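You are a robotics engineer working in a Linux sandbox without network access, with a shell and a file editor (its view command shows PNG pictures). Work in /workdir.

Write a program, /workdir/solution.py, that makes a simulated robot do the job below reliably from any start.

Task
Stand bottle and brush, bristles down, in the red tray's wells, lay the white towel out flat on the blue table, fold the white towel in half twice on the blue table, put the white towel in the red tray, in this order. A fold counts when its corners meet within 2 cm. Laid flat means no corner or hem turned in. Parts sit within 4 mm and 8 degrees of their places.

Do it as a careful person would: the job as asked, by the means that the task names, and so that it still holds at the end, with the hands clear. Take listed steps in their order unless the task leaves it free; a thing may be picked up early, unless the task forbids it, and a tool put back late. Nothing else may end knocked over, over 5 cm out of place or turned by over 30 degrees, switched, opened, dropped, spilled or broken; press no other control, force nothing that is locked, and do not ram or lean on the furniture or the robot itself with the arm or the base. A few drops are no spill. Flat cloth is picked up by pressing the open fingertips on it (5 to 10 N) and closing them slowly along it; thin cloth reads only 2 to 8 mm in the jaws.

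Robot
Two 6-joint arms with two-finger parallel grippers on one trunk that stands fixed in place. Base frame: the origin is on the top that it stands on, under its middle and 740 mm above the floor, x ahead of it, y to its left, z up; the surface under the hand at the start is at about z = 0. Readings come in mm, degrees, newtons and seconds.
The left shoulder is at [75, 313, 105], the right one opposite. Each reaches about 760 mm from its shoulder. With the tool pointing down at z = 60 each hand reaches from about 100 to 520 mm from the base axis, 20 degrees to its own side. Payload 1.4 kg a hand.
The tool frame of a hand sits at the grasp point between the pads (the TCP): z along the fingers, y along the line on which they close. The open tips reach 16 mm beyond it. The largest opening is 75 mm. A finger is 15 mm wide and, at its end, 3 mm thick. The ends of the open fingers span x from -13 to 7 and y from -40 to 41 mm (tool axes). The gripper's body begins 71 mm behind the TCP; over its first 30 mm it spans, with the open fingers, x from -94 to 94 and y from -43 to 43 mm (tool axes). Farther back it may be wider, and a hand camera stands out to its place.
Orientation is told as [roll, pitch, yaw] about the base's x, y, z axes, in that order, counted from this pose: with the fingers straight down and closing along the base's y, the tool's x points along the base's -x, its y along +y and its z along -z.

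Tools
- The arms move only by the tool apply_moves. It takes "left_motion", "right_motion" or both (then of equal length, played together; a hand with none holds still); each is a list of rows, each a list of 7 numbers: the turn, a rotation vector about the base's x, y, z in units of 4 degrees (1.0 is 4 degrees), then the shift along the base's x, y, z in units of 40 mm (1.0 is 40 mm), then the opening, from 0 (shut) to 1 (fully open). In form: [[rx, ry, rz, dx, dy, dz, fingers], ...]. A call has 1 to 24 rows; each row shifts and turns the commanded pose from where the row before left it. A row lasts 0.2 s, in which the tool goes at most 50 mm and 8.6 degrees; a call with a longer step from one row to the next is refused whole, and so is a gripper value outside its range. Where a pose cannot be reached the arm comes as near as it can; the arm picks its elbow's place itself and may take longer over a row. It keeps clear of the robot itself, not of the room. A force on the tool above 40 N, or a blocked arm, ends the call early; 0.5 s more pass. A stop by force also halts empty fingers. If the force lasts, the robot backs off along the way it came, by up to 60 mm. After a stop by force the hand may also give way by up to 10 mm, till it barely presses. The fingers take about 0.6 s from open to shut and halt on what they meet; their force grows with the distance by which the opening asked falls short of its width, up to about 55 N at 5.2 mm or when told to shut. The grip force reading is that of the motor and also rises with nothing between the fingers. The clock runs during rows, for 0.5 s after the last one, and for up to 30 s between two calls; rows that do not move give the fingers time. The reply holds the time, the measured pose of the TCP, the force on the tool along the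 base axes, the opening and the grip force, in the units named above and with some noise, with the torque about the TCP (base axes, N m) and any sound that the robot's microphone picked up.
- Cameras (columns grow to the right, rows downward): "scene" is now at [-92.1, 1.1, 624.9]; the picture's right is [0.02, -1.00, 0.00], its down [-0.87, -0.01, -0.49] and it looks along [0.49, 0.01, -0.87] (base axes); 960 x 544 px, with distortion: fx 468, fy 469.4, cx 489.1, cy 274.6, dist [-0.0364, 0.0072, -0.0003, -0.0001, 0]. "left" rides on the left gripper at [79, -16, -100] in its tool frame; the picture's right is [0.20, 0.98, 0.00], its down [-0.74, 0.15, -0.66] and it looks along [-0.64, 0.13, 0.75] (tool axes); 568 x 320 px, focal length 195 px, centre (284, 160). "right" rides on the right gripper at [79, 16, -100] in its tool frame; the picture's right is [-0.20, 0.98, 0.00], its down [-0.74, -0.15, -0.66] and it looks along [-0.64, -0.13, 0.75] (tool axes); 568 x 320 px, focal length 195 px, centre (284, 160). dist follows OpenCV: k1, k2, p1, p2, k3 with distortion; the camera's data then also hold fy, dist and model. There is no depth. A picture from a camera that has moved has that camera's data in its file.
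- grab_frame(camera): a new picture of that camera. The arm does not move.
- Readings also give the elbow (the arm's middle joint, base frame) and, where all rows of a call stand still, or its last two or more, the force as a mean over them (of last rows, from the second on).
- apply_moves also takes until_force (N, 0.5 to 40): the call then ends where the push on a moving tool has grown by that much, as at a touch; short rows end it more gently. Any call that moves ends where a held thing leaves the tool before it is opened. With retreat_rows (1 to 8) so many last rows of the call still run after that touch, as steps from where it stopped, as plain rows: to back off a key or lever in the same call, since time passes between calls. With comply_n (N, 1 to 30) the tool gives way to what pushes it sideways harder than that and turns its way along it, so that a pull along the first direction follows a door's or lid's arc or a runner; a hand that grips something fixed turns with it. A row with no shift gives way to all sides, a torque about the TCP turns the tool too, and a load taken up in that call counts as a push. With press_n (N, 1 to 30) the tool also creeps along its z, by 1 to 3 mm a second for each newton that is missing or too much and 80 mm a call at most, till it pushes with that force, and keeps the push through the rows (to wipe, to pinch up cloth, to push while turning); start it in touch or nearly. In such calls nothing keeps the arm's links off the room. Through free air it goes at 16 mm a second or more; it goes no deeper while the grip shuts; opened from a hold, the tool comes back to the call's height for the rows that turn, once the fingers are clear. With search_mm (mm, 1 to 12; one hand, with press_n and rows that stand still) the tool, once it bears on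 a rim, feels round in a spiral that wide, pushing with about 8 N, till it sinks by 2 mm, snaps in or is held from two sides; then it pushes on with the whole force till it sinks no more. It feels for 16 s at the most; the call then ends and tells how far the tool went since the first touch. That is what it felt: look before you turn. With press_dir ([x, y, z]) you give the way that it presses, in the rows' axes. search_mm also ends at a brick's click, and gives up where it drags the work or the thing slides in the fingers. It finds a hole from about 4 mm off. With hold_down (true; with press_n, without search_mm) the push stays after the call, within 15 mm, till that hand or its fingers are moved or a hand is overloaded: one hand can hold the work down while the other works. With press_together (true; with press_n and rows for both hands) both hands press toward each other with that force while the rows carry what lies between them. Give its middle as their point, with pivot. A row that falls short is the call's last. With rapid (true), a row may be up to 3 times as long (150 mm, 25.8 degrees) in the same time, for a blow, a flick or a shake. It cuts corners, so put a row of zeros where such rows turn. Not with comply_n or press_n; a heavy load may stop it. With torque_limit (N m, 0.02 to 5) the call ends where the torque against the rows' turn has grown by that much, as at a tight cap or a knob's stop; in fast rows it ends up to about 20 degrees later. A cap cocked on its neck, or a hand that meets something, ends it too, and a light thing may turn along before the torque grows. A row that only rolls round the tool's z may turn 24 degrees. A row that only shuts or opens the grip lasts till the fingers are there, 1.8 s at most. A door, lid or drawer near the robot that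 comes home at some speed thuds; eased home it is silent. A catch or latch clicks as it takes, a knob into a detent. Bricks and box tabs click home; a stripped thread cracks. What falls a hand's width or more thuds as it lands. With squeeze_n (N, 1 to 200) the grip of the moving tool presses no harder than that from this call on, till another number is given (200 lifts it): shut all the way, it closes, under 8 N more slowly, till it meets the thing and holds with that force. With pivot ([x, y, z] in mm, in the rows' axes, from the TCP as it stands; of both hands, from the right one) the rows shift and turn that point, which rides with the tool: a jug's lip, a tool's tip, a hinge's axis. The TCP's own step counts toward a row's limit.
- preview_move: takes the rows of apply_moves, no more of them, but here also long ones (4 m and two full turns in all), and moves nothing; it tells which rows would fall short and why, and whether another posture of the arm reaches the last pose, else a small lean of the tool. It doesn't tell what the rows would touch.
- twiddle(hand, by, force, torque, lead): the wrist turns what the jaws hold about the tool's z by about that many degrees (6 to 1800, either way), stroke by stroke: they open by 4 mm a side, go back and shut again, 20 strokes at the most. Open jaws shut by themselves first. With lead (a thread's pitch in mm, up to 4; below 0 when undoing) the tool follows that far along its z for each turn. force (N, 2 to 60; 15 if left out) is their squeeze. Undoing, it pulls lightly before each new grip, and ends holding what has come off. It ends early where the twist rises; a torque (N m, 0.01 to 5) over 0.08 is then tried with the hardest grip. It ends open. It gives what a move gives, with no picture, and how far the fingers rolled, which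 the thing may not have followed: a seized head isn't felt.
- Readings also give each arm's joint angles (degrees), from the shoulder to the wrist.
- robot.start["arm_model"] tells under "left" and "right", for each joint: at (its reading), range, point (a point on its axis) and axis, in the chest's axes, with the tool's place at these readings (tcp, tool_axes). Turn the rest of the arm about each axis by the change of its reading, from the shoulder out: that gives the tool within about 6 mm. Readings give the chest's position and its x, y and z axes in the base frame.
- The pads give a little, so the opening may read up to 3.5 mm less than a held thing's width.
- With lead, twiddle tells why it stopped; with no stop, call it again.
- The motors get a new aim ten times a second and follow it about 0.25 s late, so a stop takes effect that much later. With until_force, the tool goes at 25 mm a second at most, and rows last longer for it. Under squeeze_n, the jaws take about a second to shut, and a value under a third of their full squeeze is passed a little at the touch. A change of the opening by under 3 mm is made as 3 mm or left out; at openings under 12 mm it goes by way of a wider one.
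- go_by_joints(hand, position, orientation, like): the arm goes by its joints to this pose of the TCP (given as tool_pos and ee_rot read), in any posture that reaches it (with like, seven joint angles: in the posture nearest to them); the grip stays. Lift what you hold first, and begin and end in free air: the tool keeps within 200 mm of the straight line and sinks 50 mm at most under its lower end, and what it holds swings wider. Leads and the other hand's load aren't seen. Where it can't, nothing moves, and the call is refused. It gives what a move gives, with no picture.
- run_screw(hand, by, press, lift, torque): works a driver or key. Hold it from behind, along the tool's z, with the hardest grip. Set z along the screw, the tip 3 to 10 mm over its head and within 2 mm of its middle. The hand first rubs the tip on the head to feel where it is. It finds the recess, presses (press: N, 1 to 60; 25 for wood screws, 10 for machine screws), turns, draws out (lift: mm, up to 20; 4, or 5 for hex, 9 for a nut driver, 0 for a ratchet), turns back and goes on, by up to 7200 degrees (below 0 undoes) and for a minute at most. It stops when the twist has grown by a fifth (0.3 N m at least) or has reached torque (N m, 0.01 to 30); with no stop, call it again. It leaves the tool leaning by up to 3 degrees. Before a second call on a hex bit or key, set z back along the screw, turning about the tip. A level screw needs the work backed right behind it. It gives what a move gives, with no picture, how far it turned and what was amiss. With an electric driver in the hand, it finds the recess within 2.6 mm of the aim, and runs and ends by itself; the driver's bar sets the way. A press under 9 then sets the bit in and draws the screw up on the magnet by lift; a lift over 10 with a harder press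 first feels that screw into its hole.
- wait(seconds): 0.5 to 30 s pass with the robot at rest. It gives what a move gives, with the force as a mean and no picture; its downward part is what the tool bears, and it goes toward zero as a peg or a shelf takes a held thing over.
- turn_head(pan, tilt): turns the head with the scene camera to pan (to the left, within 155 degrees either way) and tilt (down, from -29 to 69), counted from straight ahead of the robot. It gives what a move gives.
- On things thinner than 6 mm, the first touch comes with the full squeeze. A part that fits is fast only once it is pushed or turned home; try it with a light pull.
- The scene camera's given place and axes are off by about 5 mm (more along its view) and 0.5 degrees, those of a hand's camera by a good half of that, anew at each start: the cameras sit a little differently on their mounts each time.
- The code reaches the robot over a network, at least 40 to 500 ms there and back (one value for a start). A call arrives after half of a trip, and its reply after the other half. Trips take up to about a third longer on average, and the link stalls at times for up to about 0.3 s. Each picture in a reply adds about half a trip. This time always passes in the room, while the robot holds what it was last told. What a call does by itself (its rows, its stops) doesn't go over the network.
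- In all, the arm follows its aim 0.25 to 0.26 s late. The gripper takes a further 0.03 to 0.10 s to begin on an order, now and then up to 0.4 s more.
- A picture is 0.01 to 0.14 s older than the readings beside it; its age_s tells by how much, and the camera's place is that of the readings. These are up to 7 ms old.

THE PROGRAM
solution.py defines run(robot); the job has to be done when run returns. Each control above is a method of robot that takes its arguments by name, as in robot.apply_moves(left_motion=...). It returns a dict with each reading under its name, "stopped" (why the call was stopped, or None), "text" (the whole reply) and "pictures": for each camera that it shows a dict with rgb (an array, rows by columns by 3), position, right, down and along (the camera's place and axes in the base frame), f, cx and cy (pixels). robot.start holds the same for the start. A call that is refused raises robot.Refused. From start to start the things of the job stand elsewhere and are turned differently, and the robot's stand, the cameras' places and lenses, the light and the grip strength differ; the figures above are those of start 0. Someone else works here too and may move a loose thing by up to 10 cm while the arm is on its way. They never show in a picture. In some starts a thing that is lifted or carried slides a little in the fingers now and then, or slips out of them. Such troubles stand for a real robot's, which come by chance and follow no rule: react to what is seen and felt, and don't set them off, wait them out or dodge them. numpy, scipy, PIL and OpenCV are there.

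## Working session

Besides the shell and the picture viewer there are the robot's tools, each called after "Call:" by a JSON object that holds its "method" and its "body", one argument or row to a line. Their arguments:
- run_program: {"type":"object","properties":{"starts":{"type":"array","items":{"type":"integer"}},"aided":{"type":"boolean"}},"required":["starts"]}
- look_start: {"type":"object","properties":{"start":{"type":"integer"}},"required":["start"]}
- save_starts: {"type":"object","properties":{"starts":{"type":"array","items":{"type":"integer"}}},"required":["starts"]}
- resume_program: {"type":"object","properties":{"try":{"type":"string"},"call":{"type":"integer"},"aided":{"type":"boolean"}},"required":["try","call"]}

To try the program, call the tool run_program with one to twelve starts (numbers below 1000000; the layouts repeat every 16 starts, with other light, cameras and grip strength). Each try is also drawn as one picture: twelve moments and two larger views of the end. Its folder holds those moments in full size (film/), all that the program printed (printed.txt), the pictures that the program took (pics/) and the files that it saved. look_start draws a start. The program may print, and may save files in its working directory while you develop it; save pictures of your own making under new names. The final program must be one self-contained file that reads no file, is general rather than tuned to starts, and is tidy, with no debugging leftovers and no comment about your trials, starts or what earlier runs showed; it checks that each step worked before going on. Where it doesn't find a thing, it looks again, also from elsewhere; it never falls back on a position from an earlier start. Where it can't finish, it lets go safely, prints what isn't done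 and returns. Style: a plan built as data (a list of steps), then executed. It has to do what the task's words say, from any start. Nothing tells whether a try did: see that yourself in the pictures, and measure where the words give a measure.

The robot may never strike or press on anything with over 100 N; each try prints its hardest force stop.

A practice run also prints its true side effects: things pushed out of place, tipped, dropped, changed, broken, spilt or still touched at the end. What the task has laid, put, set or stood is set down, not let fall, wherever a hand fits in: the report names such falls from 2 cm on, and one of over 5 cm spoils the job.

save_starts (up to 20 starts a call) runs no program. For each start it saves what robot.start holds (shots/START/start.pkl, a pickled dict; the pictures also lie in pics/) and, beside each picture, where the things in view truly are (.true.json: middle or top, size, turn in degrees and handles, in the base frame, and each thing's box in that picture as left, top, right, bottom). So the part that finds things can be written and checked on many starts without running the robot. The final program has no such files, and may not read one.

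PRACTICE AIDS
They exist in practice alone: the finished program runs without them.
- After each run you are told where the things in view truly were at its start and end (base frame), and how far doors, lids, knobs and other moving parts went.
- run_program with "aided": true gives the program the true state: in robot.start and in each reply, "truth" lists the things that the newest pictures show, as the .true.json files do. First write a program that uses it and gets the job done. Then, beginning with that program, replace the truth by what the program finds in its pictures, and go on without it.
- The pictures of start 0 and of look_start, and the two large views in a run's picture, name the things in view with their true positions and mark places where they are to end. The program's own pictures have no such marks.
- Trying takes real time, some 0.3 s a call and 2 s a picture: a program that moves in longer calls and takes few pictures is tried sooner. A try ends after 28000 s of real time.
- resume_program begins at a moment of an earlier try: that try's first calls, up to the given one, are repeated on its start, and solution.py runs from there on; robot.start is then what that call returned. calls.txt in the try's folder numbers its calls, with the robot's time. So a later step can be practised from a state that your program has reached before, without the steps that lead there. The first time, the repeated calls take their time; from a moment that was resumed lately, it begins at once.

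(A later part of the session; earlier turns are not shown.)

```bash
cd /workdir && cat src/g_parts.py src/z_plan.py src/h_towel.py
```

```text
# ---------------------------------------------------------------- bottle and brush

# Balls (x, y, z, radius) that cover the left hand with its camera, in the tool's axes.
HAND_BALLS = np.array([[x, side * y, z, radius] for side in (1, -1) for x, y, z, radius in (
    (-3, 40, 6, 11), (-8, 44, -18, 15), (-32, 44, -24, 14), (-10, 50, -52, 19), (-45, 50, -52, 19),
    (-78, 50, -58, 17), (-20, 22, -94, 24), (-70, 22, -94, 24))] + [[90, -16, -110, 26], [45, -8, -128, 22]])
SHOULDER_BALLS = np.array([[60, 300, 60, 45], [70, 300, 115, 55]])


def part_balls(part, foot):
    return np.array([[*(foot + UP * z), radius] for z, radius in ((18, 23), (45, 21), (70, 20), (part.height - 12, 13))])


def clearance(poses, obstacles, held=None):
    """The least gap between the left hand (and a part that it holds upright) and the obstacles along a path."""
    least = 100.0
    for (start, rotation), (end, last_rotation) in zip(poses, poses[1:]):
        for share in np.linspace(0, 1, 12):
            position = start + share * (end - start)
            turned = turn(share * turn_between(rotation, last_rotation)) @ rotation
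            if not reaches("left", position, pointing(turned, position - ARM_FOOT["left"], 8)) \
                    and not reaches("left", position, turned):
                return -100.0
            balls = np.c_[HAND_BALLS[:, :3] @ turned.T + position, HAND_BALLS[:, 3]]
            if held:
                balls = np.vstack([balls, part_balls(held, position - UP * held.grip_height)])
            gaps = np.linalg.norm(balls[:, None, :3] - obstacles[:, :3], axis=2) - balls[:, 3:] - obstacles[:, 3]
            least = min(least, gaps.min(initial=least))
    return least


def carrying_path(cell, part, start, rotation, part_yaw, obstacles):
    """The clearest way from a grip to just over the part's well, and its clearance."""
    goal = cell.in_tray(part.well) + UP * (part.grip_height + 38)
    yaw = yaw_of(rotation)
    if len(part.yaws) > 1:
        fitting = wrapped(bearing(cell.tray[1][:, 0]) - part_yaw, 180)
        spins = [fitting, fitting - 180 * np.sign(fitting)]
    else:
        spins = [bearing(goal - ARM_FOOT["left"]) + side - yaw for side in (0, 35, -35, 55, -55)]
    best = -np.inf, None, None
    for spin in spins:
        end = turn(UP * spin) @ rotation
        for rise, back, aside in ((48, 0, 0), (48, 80, 0), (48, 80, 70), (48, 80, -70), (145, 80, 0)):
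            lifted = start + UP * rise
            via = lifted - back * heading(yaw) + aside * heading(yaw + 90)
            over = at_height(goal, lifted[2])
            path = [(start, rotation), (start + UP * 48, rotation), (via, rotation),
                    ((via + over) / 2, turn(UP * spin / 2) @ rotation), (over, end), (goal, end)]
            gap = clearance(path + [(goal - UP * 38, end)], obstacles, part)
            merit = min(gap, 18) - (rise + back + abs(aside)) / 60 - abs(spin) / 90
            if merit > best[0]:
                best = merit, path[1:], gap
    return best[1:]


def choose_grip(cell, part, foot, part_yaw, obstacles):
    """A hand rotation that reaches the part and its well and keeps clear of the other part."""
    point = foot + UP * part.grip_height
    radial = bearing(point - ARM_FOOT["left"])
    best = -np.inf, None
    for aside in (0, 25, -25, 50, -50):
        upright = facing(radial + aside)
        least = next((lean for lean in range(10, 60, 3)
                      if reaches("left", point + UP * 25, pointing(upright, heading(radial + aside), lean))), None)
        for lean in (max(least, 20), least) if least else ():
            rotation = pointing(upright, heading(radial + aside), lean)
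            gap = min(clearance([(point - 85 * rotation[:, 2], rotation), (point, rotation)], obstacles),
                      carrying_path(cell, part, point, rotation, part_yaw, obstacles)[1])
            if min(gap, 15) > best[0]:
                best = min(gap, 15), rotation
            if gap >= 15:
                return rotation
    if best[0] < 0:
        raise Trouble(f"no hand fits to the {part.name}")
    return best[1]


def refit_part(view, part, foot, rotation):
    """The part near where it was thought to be; it may have slid or swung a little."""
    pivot = foot + rotation[:, 2] * part.grip_height
    across = view.axes[0]
    starts = [(0 * UP, 0 * UP), (0 * UP, -9 * rotation[:, 2]), (9 * across, 0 * UP), (-9 * across, 0 * UP)]
    fits = [fit_shape(view, part.shape, pivot + shift + turn(spin) @ (foot - pivot), turn(spin) @ rotation,
                      pivot + shift, [3, 3, 5, 3, 3, 3], (6, 4, 3, 2, 1.5, 1.5)) for spin, shift in starts]
    best = max(fits, key=lambda fit: fit[2])
    best = fits[0] if fits[0][2] > best[2] - 0.06 else best
    if best[2] < 0.35:
        raise Trouble(f"the {part.name} is not where it should be")
    return best[:2]


def refit_tray(cell, view, last):
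    """The tray as the left hand's camera sees it, sought from where it last saw it and round its known place."""
    guesses = [last] + [(cell.tray[0] + shift, cell.tray[1]) for shift in [*ring(12, 0, count=5), *ring(25, 0, count=8)]]
    fits = [fit_shape(view, TRAY, *guess, cell.rig.position("left"), [4, 4, 4, 8, 8, 5], (14, 10, 8, 6, 4, 3, 2, 1.5, 1.5))
            for guess in guesses]
    wells = (ROUND_WELL + SQUARE_WELL) / 2
    strays = [span(fit[0] + fit[1] @ wells - cell.in_tray(wells)) for fit in fits]
    (position, rotation, confirmed), stray = max(zip(fits, strays), key=lambda pair: pair[0][2] - pair[1] / 200)
    NOTE('tray fit', round(confirmed, 2), round(stray, 1))  #D
    if confirmed < 0.3 or stray > 40:
        raise Trouble("the tray is not where it was")
    return position, rotation


def settle_quarter_turn(part, sightings):
    """The last sighting's rotation, or that turned by a quarter where all the pictures together fit it better."""
    options = [turn(UP * yaw) for yaw in ((0, 90) if len(part.yaws) > 1 else (0,))]
    scores = [sum(fit_shape(view, part.shape, foot, rotation @ option, foot + rotation[:, 2] * part.grip_height,
                            [2, 2, 8, 3, 3, 3], (4, 3, 2, 1.5, 1.5))[2] for view, foot, rotation in sightings)
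              for option in options]
    NOTE('quarter', np.round(scores, 2).tolist())  #D
    return sightings[-1][2] @ options[int(np.argmax(scores))]


def grasp_part(cell, part, foot, rotation, obstacles):
    """Take the standing part; gives its foot and rotation in the tool's axes."""
    rig = cell.rig
    for _ in range(3):
        grip = choose_grip(cell, part, foot, bearing(rotation[:, 0]), obstacles)
        rig.travel({"left": (foot + UP * part.grip_height - 85 * grip[:, 2], grip)}, gap=FULL_OPENING)
        view = cell.look("left")
        seen = find_part(view, part, cell.table, 3.0)
        if seen is None:
            raise Trouble(f"the {part.name} is no longer there")
        moved, (foot, rotation) = span(seen[0] - foot), seen[:2]
        if moved < 30:
            break
    sightings = [(view, foot, rotation)]
    for _ in range(5):
        axis, point = rotation[:, 2], foot + rotation[:, 2] * part.grip_height
        closing = rig.rotation("left")[:, 1]
        miss = rig.rotation("left").T @ (point - rig.position("left"))
        if np.all(abs(miss) < [3.5, 1.5, 4]) and abs(closing @ axis) < 0.05:
            break
        square = np.cross(np.cross(axis, closing), axis)
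        rig.go("left", point, aligning(closing, square / np.linalg.norm(square)) @ rig.rotation("left"), pace=20)
        rig.settle({"left": point}, 1.0)
        view = cell.look("left")
        foot, rotation = refit_part(view, part, foot, rotation)
        sightings.append((view, foot, rotation))
    rig.fingers(["left"], part.grip_width + 12)
    rig.fingers(["left"], 0, rows=4, squeeze_n=200)
    rig.fingers(["left"], 0, rows=3)
    if abs(rig.opening("left") - part.grip_width) > 3:
        raise Trouble(f"the {part.name} does not sit straight in the fingers")
    foot, rotation = refit_part(cell.look("left"), part, foot, settle_quarter_turn(part, sightings))
    return rig.rotation("left").T @ (foot - rig.position("left")), rig.rotation("left").T @ rotation


def seat_part(cell, part, held):
    """Lower the held part into its well, guided by the hand's camera."""
    rig, (origin, tray), on_rim, presses = cell.rig, cell.tray, False, 0
    for _ in range(12):
        if rig.opening("left") < part.grip_width - 4:
            raise Trouble(f"the {part.name} has slipped in the fingers")
        view, hand, tool = cell.look("left"), rig.position("left"), rig.rotation("left")
        origin, tray = refit_tray(cell, view, (origin, tray))
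        foot, rotation = refit_part(view, part, hand + tool @ held[0], tool @ held[1])
        height = (foot - origin) @ tray[:, 2]
        if on_rim and abs(height - part.rim) < 6:
            ray = foot - view.origin
            foot = foot + ray * (part.rim - height) / (ray @ tray[:, 2])
        held = tool.T @ (foot - hand), tool.T @ rotation

        to_base = cell.tray[1] @ tray.T
        tilt = turn_between(np.eye(3), aligning(to_base @ rotation[:, 2], UP))
        twist = -wrapped(bearing(tray.T @ rotation[:, 0]), 180) if len(part.yaws) > 1 else 0.0
        spin = tilt * (np.linalg.norm(tilt) > 6) + UP * twist * (abs(twist) > 3)
        miss = to_base @ (origin + tray @ at_height(part.well, part.rim + 4) - foot)
        NOTE('seat', part.name, presses, on_rim, round(height, 1), miss, tilt, round(twist, 1))  #D
        if on_rim:
            rig.lift_off(["left"], 4)
        lever = to_base @ (hand - foot)
        goal = hand + miss + turn(spin) @ lever - lever
        if spin.any():
            rig.go("left", goal, turn(spin) @ tool, pace=15)
        rig.settle({"left": goal}, 0.8)
        on_rim = not spin.any() and span(miss) < (8 if on_rim else 3.5)
        if on_rim:
            heights, presses = [rig.position("left")[2]], presses + 1
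            if presses > 2:
                rig.press(["left"], 5, rows=8, search_mm=5)
                NOTE('search', rig.now['text'][:400])  #D
            while len(heights) < 2 or heights[-2] - heights[-1] > 2 and len(heights) < 6:
                rig.press(["left"], 5, rows=8)
                heights.append(rig.position("left")[2])
            NOTE('sunk', np.array(heights) - heights[0])  #D
            if heights[0] - heights[-1] > part.rim - 9:
                return
    raise Trouble(f"the {part.name} does not go into its well")


def standing_in_well(cell, view, part):
    foot = cell.in_tray(part.well)
    seen, rotation, confirmed = fit_shape(view, part.shape, foot, cell.tray[1], foot, [2, 2, 2, 3, 3, 2], (3, 2, 1.5, 1.5))
    NOTE('in well', part.name, seen - foot, round(confirmed, 2))  #D
    return confirmed > 0.4 and np.linalg.norm(seen - foot) < 8 and rotation[2, 2] > 0.99


def stand_part(cell, name):
    rig, part = cell.rig, PARTS[name]

    def locate(view):
        found = {other.name: find_part(view, other, cell.table, 0.3) for other in PARTS.values()}
        return (found, view) if found[name] else None

    found, view = cell.survey(locate, name)
    obstacles = np.vstack([SHOULDER_BALLS] + [
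        part_balls(other, found[other.name][0] if found[other.name] else cell.in_tray(other.well))
        for other in PARTS.values() if other is not part])
    held = grasp_part(cell, part, *found[name][:2], obstacles)
    part_yaw = bearing(rig.rotation("left") @ held[1][:, 0])
    path, _ = carrying_path(cell, part, rig.position("left"), rig.rotation("left"), part_yaw, obstacles)
    if not rig.move({"left": path}, pace=30):
        raise Trouble(f"the {name} was stopped on its way")
    try:
        seat_part(cell, part, held)
    except Trouble:
        if rig.opening("left") > part.grip_width - 4:
            rig.move({"left": path[-2::-1]}, pace=30)
        raise
    cell.tray_shift = at_height(rig.position("left") - cell.in_tray(part.well), 0)
    NOTE('tray shift', cell.tray_shift)  #D
    rig.fingers(["left"], part.grip_width + 22, rows=2, squeeze_n=200)
    rig.go("left", rig.position("left") - 85 * rig.rotation("left")[:, 2], pace=20)


def part_stands(cell, name):
    return cell.survey(lambda view: standing_in_well(cell, view, PARTS[name]), "tray")




# ---------------------------------------------------------------- the plan

# A step that builds on the one before is tried again only while that one's result still holds.
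Step = namedtuple("Step", "name act worked tries builds_on_last")
PLAN = [
    Step("stand the bottle in its well",
         lambda cell: stand_part(cell, "bottle"), lambda cell: part_stands(cell, "bottle"), 8, False),
    Step("stand the brush in its well",
         lambda cell: stand_part(cell, "brush"), lambda cell: part_stands(cell, "brush"), 8, False),
    Step("lay the towel out flat", flatten_towel, towel_lies_flat, 12, False),
    Step("fold the towel in half",
         fold_away, lambda cell: folded_to(cell, TOWEL_LENGTH, TOWEL_WIDTH / 2), 4, True),
    Step("draw the folded towel in line with the tray", draw_strip, strip_in_line, 5, True),
    Step("fold the towel in half again",
         fold_across, lambda cell: folded_to(cell, TOWEL_LENGTH / 2, TOWEL_WIDTH / 2), 4, True),
    Step("put the towel in the tray", stow_towel, towel_in_tray, 3, False),
]


def let_go(cell):
    """Set down whatever the hands hold, and take them away."""
    rig = cell.rig
    for hand in HANDS:
        if rig.gap[hand] == 0:
            rig.fingers([hand], 0, rows=2)
            if rig.opening(hand) > 0.7:
                rig.go(hand, at_height(rig.position(hand), 58 if rig.opening(hand) > 12 else 40), pace=10, until_force=12)
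    rig.withdraw([hand for hand in HANDS if rig.gap[hand] == 0 or rig.position(hand)[2] < 170])


def attempt(cell, step):
    try:
        NOTE('STEP', step.act.__name__); _WATCH[0] = step.name.split()[2] if 'stand' in step.name else 'towel'  #D
        step.act(cell)
    except (Trouble, cell.robot.Refused) as trouble:
        print(f"{step.name}: {trouble}")
        SHOW('trouble')  #D
        with suppress(Trouble, cell.robot.Refused):
            let_go(cell)


def holds(cell, step):
    try:
        return step.worked(cell)
    except (Trouble, cell.robot.Refused) as trouble:
        print(f"{step.name}: {trouble}")
        return False


def can_begin(cell, index):
    return not PLAN[index].builds_on_last or holds(cell, PLAN[index - 1])


def run(robot):
    cell, index, tries_left = Cell(robot), 0, [step.tries for step in PLAN]
    while index < len(PLAN) and tries_left[index]:
        tries_left[index] -= 1
        attempt(cell, PLAN[index])
        NOTE('CHECK', PLAN[index].name)  #D
        if holds(cell, PLAN[index]):
            index += 1
        elif not can_begin(cell, index):
            if not can_begin(cell, index - 1):
                break
            index -= 1
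    if index < len(PLAN):
        print("Not done:", "; ".join(step.name for step in PLAN[index:]))
    NOTE('STEP end'); cell.look('scene')  #D
# ---------------------------------------------------------------- seeing the towel

TOWEL_LENGTH, TOWEL_WIDTH = 420.0, 295.0


class Towel:
    """The towel's outline on the table, clockwise from above, as the scene camera sees it."""

    def __init__(self, outline):
        outline = outline[::-1] if cv2.contourArea(outline[:, :2].astype(np.float32), True) > 0 else outline
        self.outline = along_loop(outline, outline[:, :2], 1.0)[0]
        flat = self.outline[:, :2].astype(np.float32)
        self.area = cv2.contourArea(flat)
        self.ahead = heading(wrapped(cv2.minAreaRect(flat)[2], 90))
        self.left = left_of(self.ahead)
        self.far, self.near = ({hand: self.corner(way * self.ahead + side * self.left)[0]
                                for hand, side in zip(HANDS, (1, -1))} for way in (1, -1))

    def corner(self, direction):
        """The outline's outermost point toward a direction, and the ways along the outline from it."""
        index = int(np.argmax(self.outline @ direction))
        run = lambda steps: np.take(self.outline, index + steps, 0, mode="wrap")
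        return (at_height(run(0), 0), *(level(run(way * 110) - run(way * 20)) for way in (1, -1)))

    def edge(self, inside, direction):
        """Where the outline lies from a point within it toward a direction."""
        offsets = self.outline - at_height(inside, self.outline[0, 2])
        beside = (abs(offsets @ left_of(direction)) < 12) & (offsets @ direction > 0)
        if not beside.any():
            raise Trouble("the towel has not the shape that it should have")
        return at_height(inside, 0) + direction * np.median(offsets[beside] @ direction)

    def moved(self, shift):
        return Towel(self.outline + shift)

    def lengths(self):
        """From left to right, at the near and at the far edge."""
        return np.array([span(row["left"] - row["right"]) for row in (self.near, self.far)])

    def depths(self):
        """From near to far, at the left and at the right end."""
        return np.array([span(self.far[hand] - self.near[hand]) for hand in HANDS])

    def measures(self, length, depth):
        """Whether the outline has about this size; a bulging crease looks wider than it is."""
        excess = np.r_[self.lengths() - length, self.depths() - depth]
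        return bool(np.all((excess > -30) & (excess < 42)))

    def is_flat(self):
        """A turned-in corner or hem, or a ruck, shortens a side or takes from the area."""
        return (self.area > 0.957 * TOWEL_LENGTH * TOWEL_WIDTH and max(np.ptp(self.lengths()), np.ptp(self.depths())) < 20
                and 0.95 < self.depths().min() / self.lengths().max() * TOWEL_LENGTH / TOWEL_WIDTH < 1.1)


def find_towel(view, table, arms=()):
    """The largest white patch on the table; arms are points along the upper arms, which are white too."""
    white = view.mask("white") * (view.light > 0.25)
    for point in arms:
        radius = 42 * view.focal[0] / max((point - view.origin) @ view.axes[2], 100)
        cv2.circle(white, tuple(int(pixel) for pixel in view.project(point)), int(radius), 0, -1)
    points = grid(table[0] + [40, 2], table[1] + [25, 0], 1.0, 5)
    bright = cv2.morphologyEx((sample(white, view.project(points)) > 0.5).astype(np.uint8), cv2.MORPH_OPEN, np.ones((5, 5)))
    padded = cv2.morphologyEx(np.pad(bright, 20), cv2.MORPH_CLOSE, cv2.getStructuringElement(cv2.MORPH_ELLIPSE, (17, 17)))
    patches = blobs(padded[20:-20, 20:-20], 8000)
    if not patches:
        return None
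    contour = max(cv2.findContours(patches[0].astype(np.uint8), cv2.RETR_EXTERNAL, cv2.CHAIN_APPROX_NONE)[0], key=len)
    contour = cv2.approxPolyDP(contour, 1.0, True)[:, 0]
    return Towel(points[contour[:, 1], contour[:, 0]])


def survey_towel(cell, hands=HANDS):
    """The towel as it is seen with these hands parked."""
    cell.park(hands)
    arms = [point for hand in hands for point in np.linspace(ARM_FOOT[hand] + 105 * UP, cell.rig.now[hand + "_elbow"], 20)]
    return cell.survey(lambda view: find_towel(view, cell.table, arms), "towel", park=False)


def still_there(cell, towel):
    """Make sure that the bare table does not show where the towel lay."""
    view, ways = cell.look("scene"), np.roll(towel.outline, -12, 0) - np.roll(towel.outline, 12, 0)
    inside = towel.outline[None] - 9 * np.array([left_of(level(way)) for way in ways])
    bare = sample(view.mask("table") * (1 - view.mask("white")) * (view.light > -0.35), view.project(inside))
    NOTE('still there', round(float(bare.mean()), 3))  #D
    if bare.mean() > 0.12:
        raise Trouble("the towel has been moved")


def packet_end(cell):
    """The y, in the tray's axes, at which the white of the packet begins."""
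    view, points = cell.look("scene"), grid((-60, -230), (60, -60), 2.0, 18)
    white = sample(view.mask("white"), view.project(cell.tray[0] + points @ cell.tray[1].T)) > 0.5
    white = cv2.morphologyEx(white.astype(np.uint8), cv2.MORPH_OPEN, np.ones((5, 5)))
    return points[white.mean(1) > 0.25, 0, 1].min(initial=-60)


def corner_seen(cell, hand, guess, ahead, inward):
    """The end of the far hem near a guess, as a hand sees it."""
    view, points = cell.look(hand), grid(guess - 50, guess + 50, 0.5, 4 + sag(cell.rig.rotation(hand)))
    white = view.mask("white")
    hem = sample(white, view.project(points)) * sample(view.mask("table") * (1 - white), view.project(points + 6 * ahead))
    patches = blobs(cv2.morphologyEx((hem > 0.5).astype(np.uint8), cv2.MORPH_OPEN, np.ones((3, 3))), 150)
    if not patches:
        return guess
    corner = at_height(points[patches[0]][np.argmax(points[patches[0]] @ (ahead - inward))], 0)
    NOTE('corner', hand, guess, corner - guess)  #D
    return corner if abs(corner - guess).max() < 45 else guess


def end_beyond_fingers(cell, across):
    """How far the cloth under the right hand's fingertips reaches beyond them."""
    view, steps = cell.look("right"), np.arange(-8, 45, 0.5)
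    points = at_height(cell.rig.fingertips("right"), 8) + steps[:, None, None] * across \
        - np.arange(4, 14)[:, None] * left_of(across)
    bare = np.mean(sample(view.red - view.blue, view.project(points)) < 0.25, 1) > 0.5
    if not bare.any():
        raise Trouble("the towel's end is not where it was")
    return steps[bare].min()


def seen_by_hand(cell, hand, towel, spot, least=0.72):
    """Where a spot of the towel's outline lies for a hand, and by how much that hand must turn to be true to it."""
    view, half, slack = cell.look(hand), 70, 40
    marks = view.mask("white") - view.mask("table") * (1 - view.mask("white"))
    around = grid(spot - half - slack, spot + half + slack - 0.5, 1.0, 0)
    known = np.where(over_table(around, cell.table, 4), -1, around[..., 1] < cell.table[0, 1] - 14).astype(np.float32)
    cv2.fillPoly(known, [np.round(towel.outline[:, :2] - around[0, 0, :2]).astype(np.int32)], 1)
    window = grid((-half, -half), (half, half), 1.0, 4)
    weight = np.exp(-np.sum(window[..., :2] ** 2, 2) / 2 / 34 ** 2)
    steps = -grid((-slack, -slack), (slack + 1, slack + 1), 1.0, 0)
    seen = spot
    for _ in range(2):
        fits = []
        for twist in range(-10, 11, 2):
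            points = seen + window @ turn(UP * twist).T
            patch = (sample(marks, view.project(points)) * weight).astype(np.float32)
            match = cv2.matchTemplate(known, patch, cv2.TM_CCORR) / (abs(patch).sum() + 1e-6)
            places = seen + steps @ turn(UP * twist).T
            merit = match - 3e-5 * np.sum((places - spot) ** 2, 2) - 1e-4 * twist ** 2
            best = np.unravel_index(np.argmax(merit), merit.shape)
            fits.append((merit[best], match[best], places[best], twist))
        _, agreement, seen, twist = max(fits, key=lambda fit: fit[0])
    NOTE('hand sees', hand, spot, seen - spot, twist, round(agreement, 2))  #D
    if agreement < least:
        raise Trouble("the towel is not where it was")
    tool = at_height(cell.rig.position(hand), 0)
    return tool + turn(-UP * twist) @ (seen - tool), twist
```

```bash
cd /workdir && cat src/i_cloth.py
```

```text
# ---------------------------------------------------------------- handling the towel

# The opening to begin with, the inner fingertip's depth from the hem, the fingers' tilt toward the cloth, the push,
# and how well the hand's picture has to agree with the towel's outline.
Pinch = namedtuple("Pinch", "gap depth tilt force agreement")
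FINE_PINCH, FIRM_PINCH = Pinch(32, 17, 17, 4, 0.72), Pinch(34, 18, 12, 5, 0.72)
MIDDLING_PINCH, DEEP_PINCH = Pinch(42, 27, 9, 5, 0.68), Pinch(50, 34, 10, 7, 0.5)
INWARD = {"left": -1, "right": 1}


def lowest_tip(rotation, gap):
    """How far the lower fingertip lies under the tool's point."""
    return abs(rotation[2, 1]) * gap / 2 - rotation[2] @ BETWEEN_TIPS


def tool_pose(hand, tips, rotation):
    """The pose that has the fingertips at a point, with the rotation or as near to it as the arm allows."""
    rotation = within_reach(hand, tips - rotation @ BETWEEN_TIPS + 8 * UP, rotation)
    return tips - rotation @ BETWEEN_TIPS, rotation


def touch_down(rig, hand, force):
    rig.nudge({hand: UP * (lowest_tip(rig.rotation(hand), rig.gap[hand]) + 5 - rig.position(hand)[2])},
              pace=6, until_force=12)
    rig.press([hand], force)
    if rig.position(hand)[2] - lowest_tip(rig.rotation(hand), rig.gap[hand]) > 26:
        raise Trouble("the fingers have not come down to the table")


def still_holding(rig, hands):
    if any(rig.opening(hand) < 0.7 for hand in hands):
        raise Trouble("the towel is not in the fingers")


def pinch(cell, hand, towel, spot, aside, inward, yaw, style, hover=30.0, trust=(40, 40), error=0.0):
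    """Pinch up the hem at aside from a spot of the outline; gives what seen_by_hand made of that spot.

    The spot is moved by the error already known, then by the hand's own sighting: by trust at most, along the hem
    and across it.
    """
    rig, spot = cell.rig, spot + error
    place = at_height(spot + aside + inward * style.depth / 2, hover + 25)
    outward = level(place - ARM_FOOT[hand])

    def pose(spot, twist):
        rotation = leaned(hand, place + 12 * outward, pointing(facing(yaw + twist), inward, style.tilt),
                          outward - min(outward @ inward, 0) * inward)
        if rotation is None:
            raise Trouble("the towel is out of reach")
        inner_tip = rotation @ (BETWEEN_TIPS + [0, np.sign(rotation[:, 1] @ inward) * style.gap / 2, 0])
        return at_height(spot + aside + inward * style.depth - turn(-UP * twist) @ inner_tip,
                         hover + lowest_tip(rotation, style.gap)), rotation

    rig.travel({hand: pose(spot, 0)}, gap=style.gap)
    rig.settle({hand: pose(spot, 0)[0]}, 4.0)
    if all(rig.gap.values()):
        still_there(cell, towel)
    seen, twist = seen_by_hand(cell, hand, towel.moved(error), spot, style.agreement)
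    spot = spot + sum(way * np.clip((seen - spot) @ way, -most, most) for way, most in zip((left_of(inward), inward), trust))
    rig.go(hand, *pose(spot, twist), pace=20)
    rig.settle({hand: pose(spot, twist)[0]}, 1.5)
    touch_down(rig, hand, style.force)
    SHOW('pressed', [hand])  #D
    count, still = int(style.gap / 8), (0 * UP, 0 * UP)
    closing = [(0 * UP, inward * 0.45 * style.gap / count, style.gap * (1 - row / count)) for row in range(1, count + 1)]
    rig.play({hand: [(*still, style.gap)] * 2 + closing + [(*still, 0)] * 3},
             press_n=style.force, press_dir=[0, 0, -1], squeeze_n=200)
    rig.fingers([hand], 0)
    rig.lift_off([hand])
    SHOW('pinched', [hand])  #D
    still_holding(rig, [hand])
    return spot, twist


def carry(rig, paths, pace):
    if not rig.move(paths, pace=pace):
        raise Trouble("a hand was stopped while it carried the towel")
    still_holding(rig, paths)


def slide(cell, towel, spots, ways):
    """Press on the cloth at a spot for each hand and slide it along the table."""
    rig, hovers = cell.rig, {}
    for hand, yaw in zip(HANDS, (-120, -45)):
        farther = max(spots[hand], spots[hand] + ways[hand], key=lambda spot: span(spot - ARM_FOOT[hand]))
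        hovers[hand] = tool_pose(hand, spots[hand] + 40 * UP, tool_pose(hand, farther + 40 * UP, facing(yaw))[1])
    rig.travel(hovers, gap=16)
    rig.settle({hand: hovers[hand][0] for hand in HANDS}, 4.0)
    still_there(cell, towel)
    for hand in HANDS:
        rig.nudge({hand: UP * (12 - rig.fingertips(hand)[2])}, pace=6, until_force=12)
    rig.press(HANDS, 5)
    SHOW('slide')  #D
    rig.nudge(ways, pace=12, press_n=5, press_dir=[0, 0, -1])
    SHOW('slid'); NOTE('ways', *ways.values())  #D
    rig.lift_off(HANDS)
    rig.shift(HANDS, 40 * UP, pace=20)


def towel_lane(cell, margin=23):
    """The y of the towel's left and right end where it lies between the tray and the blue table's right edge."""
    right = cell.table[0, 1] + margin
    return {"left": right + TOWEL_LENGTH, "right": right}


def nearest_hem(y, spare=0.0):
    """The least x at which the right hand can still work at a hem, with so much room to spare."""
    return max(172.0 + spare, ARM_FOOT["right"][0] + np.sqrt(max((150 + spare) ** 2 - (y - ARM_FOOT["right"][1]) ** 2, 0)))


# ---------------------------------------------------------------- laying it flat

def take_long_edge(cell, towel):
    """Pull the towel's left edge straight by its far corner, then take its near corner too."""
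    rig = cell.rig
    corner, _, back = towel.corner(heading(45))
    pinch(cell, "right", towel, corner, 40 * back, left_of(back), bearing(-back), DEEP_PINCH, hover=40, trust=(10, 10))
    start = rig.position("right")
    pulled = np.array([615.0, min(start[1], -110.0), 60.0])
    trailing = towel.corner(heading(140))[0]
    trailing = pulled + min(span(trailing - pulled), 385) * level(trailing - pulled)
    edge = -np.degrees(np.arcsin(np.clip((trailing[1] + 220) / 350, 0.5, 0.75)))
    swung = at_height(trailing + 350 * heading(edge), 70)
    carry(rig, {"right": [(start + 25 * UP, rig.rotation("right")), (pulled, facing(0)), (swung, facing(-30))]}, 15)

    for _ in range(5):
        towel = survey_towel(cell, ["left"])
        corner, _, short_edge = towel.corner(heading(edge + 140))
        crowding = corner[1] + 45 - cell.in_tray([0, -165, 0])[1]
        if crowding > 0:
            carry(rig, {"right": [(rig.position("right") + heading(-62) * (1.6 * crowding + 15), facing(-30))]}, 15)
            continue
        try:
            pinch(cell, "left", towel, corner, 14 * left_of(short_edge), short_edge, bearing(short_edge) + 90, DEEP_PINCH)
            return
        except Trouble:
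            rig.withdraw(["left"])
    raise Trouble("the towel's second corner could not be taken")


def take_near_corners(cell, towel, ahead, styles):
    """Pinch both near corners with the first style that holds; gives where each hand saw its corner, and its twist."""
    sightings = {}
    for hand, aside in zip(HANDS, (-13, 17)):
        for style in styles:
            try:
                sightings[hand] = pinch(cell, hand, towel, towel.near[hand], aside * left_of(ahead), ahead,
                                        bearing(ahead) - 90, style)
                break
            except Trouble:
                if cell.rig.gap[hand] or style is styles[-1]:
                    raise
                cell.rig.withdraw([hand])
    return sightings


def lay_towel(cell, margins, lag):
    """Hang the towel up by the held edge and lay it down away from the robot, the left hand behind by lag.

    The loose hem is first dragged a little way, which pulls it out where it has landed tucked under.
    """
    rig, lane = cell.rig, towel_lane(cell)
    rows = {hand: lane[hand] + INWARD[hand] * margins[hand] for hand in HANDS}
    nearest = next(x for x in range(185, 300, 5)
                   if leaned("right", np.array([x, rows["right"], 325]), facing(-90)) is not None)
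    hung = {"left": np.array([nearest - lag, rows["left"], 325]), "right": np.array([nearest, rows["right"], 325])}

    held = {hand: rig.position(hand) for hand in HANDS}
    yaws = {hand: yaw_of(rig.rotation(hand)) for hand in HANDS}
    first, last = (points["right"] - points["left"] for points in (held, hung))
    centre, goal = held["left"] + first / 2, np.array([340, hung["left"][1] + last[1] / 2, 325])
    paths = {hand: [] for hand in HANDS}
    for share in np.arange(1, 9) / 8:
        half = heading(bearing(first) * (1 - share) + bearing(last) * share) \
            * (span(first) * (1 - share) + span(last) * share) / 2
        point = centre + (goal - centre) * [share, share, share ** 0.6]
        for hand in HANDS:
            paths[hand].append((point + INWARD[hand] * half, facing(yaws[hand] * (1 - share) - 90 * share)))
    carry(rig, paths, 25)

    cell.look('scene')  #D
    stations = (60, 330), (0, 325), (5, 288), (45, 271), (103, 256), (148, 216), (203, 153), (256, 88), (296, 48), (328, 35)
    carry(rig, {hand: [(at_height(hung[hand] + [x, 0, 0], z), facing(-90)) for x, z in stations] for hand in HANDS}, 19)
    SHOW('laid')  #D
    rig.fingers(HANDS, 45, rows=2)
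    rig.shift(HANDS, [22, 0, 5], 70 * UP, pace=14)


def smooth_towel(cell, towel):
    """Draw the towel square and taut by two corners."""
    lane, nearest = towel_lane(cell), min(corner[0] for corner in towel.near.values())
    least = nearest_hem(lane["right"], 16)
    if nearest > least + 8:
        corners, outward, x = towel.near, -towel.ahead, max(min(nearest - 35, 220), least)
    else:
        corners, outward = towel.far, towel.ahead
        x = min(max(max(corner[0] for corner in towel.far.values()) + 20, least + TOWEL_WIDTH + 10), 535)
    slide(cell, towel, {hand: corners[hand] - 30 * outward + 32 * INWARD[hand] * towel.left for hand in HANDS},
          {hand: np.array([x, lane[hand] - 4 * INWARD[hand], 0]) - corners[hand] for hand in HANDS})


def flatten_towel(cell):
    """Spread a crumpled towel; smooth one that is laid out, or turn it over where smoothing is not enough."""
    towel = survey_towel(cell)
    spread, before, cell.towel_was = towel.area / TOWEL_LENGTH / TOWEL_WIDTH, cell.towel_was, None
    if spread < 0.78 or towel.lengths().min() < 0.8 * TOWEL_LENGTH:
        take_long_edge(cell, towel)
        lay_towel(cell, {"left": 18, "right": 36}, 55 if cell.rig.opening("left") > 3.9 else 12)
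        cell.towel_was = "laid"
    elif before == "smoothed" and not towel.is_flat() or before == "laid" and spread < 0.93:
        take_near_corners(cell, towel, towel.ahead, (MIDDLING_PINCH, DEEP_PINCH))
        lay_towel(cell, {"left": 12, "right": 12}, 5)
        cell.towel_was = "laid"
    else:
        smooth_towel(cell, towel)
        cell.towel_was = "smoothed"


def towel_lies_flat(cell):
    """Flat, all on the blue table, and with room for a hand at both near corners."""
    towel = survey_towel(cell)
    NOTE('flat', towel.lengths(), towel.depths(), towel.is_flat(), round(towel.area / TOWEL_LENGTH / TOWEL_WIDTH, 3))  #D
    return towel.is_flat() and over_table(towel.outline, cell.table, 3).all() and abs(bearing(towel.ahead)) < 5 \
        and towel.near["left"][1] < cell.in_tray([0, -165, 0])[1] - 18 \
        and towel.near["right"][0] > nearest_hem(towel.near["right"][1], 6)


# ---------------------------------------------------------------- folding and stowing it

def fold_away(cell):
    """First fold: both hands lay the near corners on the far ones.

    They stop short by the lip that unrolls from the fingers. The upper layer is laid a little to the right,
    for it comes out longer on the inside of the second fold.
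    """
    rig, towel = cell.rig, survey_towel(cell)
    ahead = level(sum(towel.far.values()) - sum(towel.near.values()))
    inward = {hand: INWARD[hand] * left_of(ahead) for hand in HANDS}
    offsets = {"left": 27 * inward["left"] - 13 * ahead, "right": 11 * inward["right"] - 10.5 * ahead}
    room = min(towel.near["right"][0] - nearest_hem(towel.near["right"][1]), towel.near["left"][0] - 160)
    pull = -ahead * np.clip(room, 8, 85)
    starts, far, twists = {}, {}, {}
    for hand, (near, twists[hand]) in take_near_corners(cell, towel, ahead, (FINE_PINCH, FIRM_PINCH, MIDDLING_PINCH)).items():
        starts[hand] = near + (offsets[hand] @ inward[hand]) * inward[hand] + pull
        far[hand] = towel.far[hand] + near - towel.near[hand] + pull
        NOTE('held', hand, rig.fingertips(hand) - near)  #D
    cell.look('scene')  #D

    def pose(hand, share, z):
        tips = at_height(starts[hand] + share * (far[hand] + offsets[hand] - starts[hand]), z)
        position, rotation = tool_pose(hand, tips, facing(bearing(ahead) - 90 + twists[hand]))
        return position + UP * share * sag(rotation), rotation

    def arc(*stations):
        return {hand: [pose(hand, *station) for station in stations] for hand in HANDS}

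    def sight():
        """Follow the far corners; gives by how much the fingertips miss their marks."""
        far.update({hand: corner_seen(cell, hand, far[hand], ahead, inward[hand]) for hand in HANDS})
        return max(abs((far[hand] + offsets[hand] - rig.fingertips(hand)) @ ahead) for hand in HANDS)

    def close_in(share, z, within):
        carry(rig, arc((share, z)), 10)
        rig.settle({hand: pose(hand, share, z)[0] for hand in HANDS}, within)

    carry(rig, arc((0.0, 16)), 8)
    SHOW('pulled'); cell.look('scene')  #D
    carry(rig, arc((0.08, 45), (0.28, 88), (0.5, 103), (0.7, 84), (0.8, 58), (0.86, 44)), 16)
    sight()
    close_in(0.965, 30, 2.0)
    sight()
    close_in(1.0, 20, 1.5)
    if sight() > 1.5:
        NOTE('chase')  #D
        carry(rig, arc((1.0, 34)), 10)
        close_in(1.0, 20, 1.2)
    SHOW('over'); NOTE('tips', rig.fingertips('left'), rig.fingertips('right')); cell.look('left'); cell.look('right'); cell.look('scene')  #D
    rig.play({hand: [(0 * UP, 4 * ahead, gap) for gap in (14, 28)] for hand in HANDS})
    rig.shift(HANDS, 14 * ahead + 6 * UP, 70 * UP, pace=12)


def folded_to(cell, length, depth):
    towel = survey_towel(cell)
    NOTE('size', towel.lengths(), towel.depths())  #D
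    return towel.measures(length, depth)


def draw_strip(cell):
    """Slide the folded strip in line with the tray, with room for a hand between them."""
    towel, lane = survey_towel(cell), towel_lane(cell, 18)
    length, back = towel.lengths().mean(), towel.depths().mean() / 2 - 38
    ends = {hand: (towel.near[hand] + towel.far[hand]) / 2 for hand in HANDS}
    goals = {hand: np.array([cell.tray[0][0] - 3, lane["right"] + length * (hand == "left"), 0]) for hand in HANDS}
    along = level(ends["left"] - ends["right"])
    spots = {hand: ends[hand] + 60 * INWARD[hand] * along + back * left_of(along) for hand in HANDS}
    slide(cell, towel, spots, {hand: goals[hand] + [-back, 60 * INWARD[hand], 0] - spots[hand] for hand in HANDS})


def strip_in_line(cell):
    towel = survey_towel(cell)
    ends = {hand: (towel.near[hand] + towel.far[hand]) / 2 for hand in HANDS}
    NOTE('in line', *ends.values())  #D
    return towel.measures(TOWEL_LENGTH, TOWEL_WIDTH / 2) and all(abs(end[0] - cell.tray[0][0]) < 24 for end in ends.values()) \
        and ends["left"][1] < cell.in_tray([0, -165, 0])[1] - 36 and over_table(towel.outline, cell.table, 0).all()


def fold_across(cell):
    """Second fold: the right hand lays the strip's left end on its right end, crease on crease."""
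    rig, towel = cell.rig, survey_towel(cell)
    across = level(towel.far["right"] + towel.near["right"] - towel.far["left"] - towel.near["left"])
    ahead, grip = left_of(across), 80
    marks, middles = {}, {}
    for hand, outward in (("left", -across), ("right", across)):
        crease = towel.edge(towel.near[hand] + 40 * ahead - 35 * outward, -ahead)
        marks[hand], middles[hand] = (towel.edge(crease + depth * ahead, outward) for depth in (20, grip))

    def pose(tips, twist, tilt, lean=0.0):
        return tool_pose("right", tips, pointing(pointing(facing(bearing(ahead) + twist), ahead, lean), -across, tilt))

    def sight(end, tilt):
        rig.travel({"right": pose(marks[end] + 10 * ahead + 36 * UP, 0, tilt)}, gap=12)
        seen, twist = seen_by_hand(cell, "right", towel, marks[end])
        return seen - marks[end], twist

    def reach(tips, twist):
        rig.go("right", *pose(tips, twist, 40), pace=10)
        rig.settle({"right": pose(tips, twist, 40)[0]}, 1.2)

    error, last_twist = sight("right", 40)
    target, last_twist = middles["right"] + error - 5 * ahead - 9 * across + 26 * UP, last_twist - 7
    reach(target, last_twist)
    beyond = end_beyond_fingers(cell, across)
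    NOTE('dry', beyond, rig.fingertips('right') - target)  #D
    target = target + across * ((rig.fingertips("right") - target) @ across + beyond - 9)
    error = sight("left", -MIDDLING_PINCH.tilt)[0]
    source, twist = pinch(cell, "right", towel, middles["left"], 0 * UP, across, bearing(ahead), MIDDLING_PINCH,
                          hover=34, trust=(0, 20), error=error)
    start, lean = rig.fingertips("right"), max(np.degrees(np.arcsin(rig.rotation("right")[:, 2] @ ahead)) - 3, 0)
    target = target + 0.6 * lean * ahead
    NOTE('held', start - source); cell.look('scene')  #D

    def arc(*stations):
        return {"right": [pose(at_height(start + share * (target - start), z), twist + share * (last_twist - twist), tilt, lean)
                          for share, z, tilt in stations]}

    carry(rig, arc((0.08, 62, -8), (0.28, 127, 0), (0.5, 156, 15), (0.7, 137, 30), (0.86, 96, 40), (0.94, 56, 40)), 16)
    SHOW('short', ['right']); cell.look('scene'); cell.look('right')  #D
    carry(rig, arc((1.0, 26, 40)), 10)
    rig.settle({"right": arc((1.0, 26, 40))["right"][0][0]}, 1.2)
    with suppress(Trouble): NOTE('beyond', end_beyond_fingers(cell, across))  #D
    SHOW('over', ['right']); NOTE('tips', rig.fingertips('right'), target); cell.look('right'); cell.look('scene')  #D
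    rig.fingers(["right"], 22, rows=2)
    rig.shift(["right"], 25 * across + 15 * UP, 10 * across + 55 * UP, pace=12)


def scoop_crease(cell, towel, crease):
    """Slide the left hand's lower finger under the packet's crease and close on all its layers."""
    rig, inward, gap = cell.rig, -towel.left, 54
    rotation = pointing(facing(bearing(towel.ahead)), inward, 63)
    hover = crease - 25 * inward + 25 * UP - rotation @ (BETWEEN_TIPS + [0, gap / 2, 0])
    rig.travel({"left": (hover, rotation)}, gap=gap)
    rig.settle({"left": hover}, 2.5)
    still_there(cell, towel)
    touch_down(rig, "left", 4)
    rig.lift_off(["left"], 2)
    rig.nudge({"left": 22 * inward}, pace=7.5)
    rig.press(["left"], 2, rows=4)
    rig.nudge({"left": 15 * inward + 2 * UP}, pace=5)
    SHOW('under', ['left']); cell.look('left')  #D
    rig.play({"left": [(0 * UP, -1.2 * UP * (20 < opening < 46), opening) for opening in (*range(gap - 4, 20, -4), 14, 7, 0, 0)]})


def nip_crease(cell, crease):
    """Take the packet's crease from above, as is needed where it lies by or in the tray."""
    rig = cell.rig
    if cell.from_tray(crease)[1] > 70:
        raise Trouble("no hand fits between the towel and the wells")
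    rig.travel({"left": tool_pose("left", crease + cell.tray_shift + [0, -10, 80], facing(0))}, gap=44)
    rig.nudge({"left": -55 * UP}, pace=6, until_force=12)
    rig.press(["left"], 5, rows=10)
    rig.fingers(["left"], 0, rows=7, press_n=5, press_dir=[0, 0, -1])
    rig.fingers(["left"], 0, rows=2)


def stow_towel(cell):
    """Take the packet by its crease and draw it over the rim into the tray, until its open end is inside too."""
    rig, towel = cell.rig, survey_towel(cell)
    crease = towel.edge((sum(towel.near.values()) + sum(towel.far.values())) / 4, towel.left)
    if cell.from_tray(crease)[1] < -320:
        scoop_crease(cell, towel, crease)
    else:
        nip_crease(cell, crease)
    rig.lift_off(["left"])
    SHOW('crease', ['left']); cell.look('scene'); cell.look('left')  #D
    still_holding(rig, ["left"])

    def poses(*stations):
        return [(cell.in_tray([0, y, z]) + cell.tray_shift, pointing(facing(0), heading(-90), tilt))
                for y, z, tilt in stations if y > min(cell.from_tray(crease)[1], 10)]

    lifted = rig.position("left") + [0, 25, 28], pointing(rig.rotation("left"), heading(90), 13)
    carry(rig, {"left": [lifted] + poses((-250, 85, 35), (-180, 125, 30), (-80, 135, 30))}, 14)
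    SHOW('raised', ['left']); cell.look('scene')  #D
    carry(rig, {"left": poses((-20, 108, 30), (20, 75, 15), (42, 46, 0))}, 14)
    more = np.clip(-136 - packet_end(cell), 0, 40)
    NOTE('more', more)  #D
    carry(rig, {"left": poses((42 + more, 46, -0.6 * more))}, 10)
    SHOW('stowed', ['left']); cell.look('scene')  #D
    rig.fingers(["left"], 36)
    rig.shift(["left"], [0, -10 - more, 90], pace=15)


def towel_in_tray(cell):
    outline = cell.from_tray(survey_towel(cell).outline)
    NOTE('in tray', outline.min(0), outline.max(0))  #D
    return bool(np.all((outline[:, :2] > [-110, -163]) & (outline[:, :2] < [130, 112])))
```

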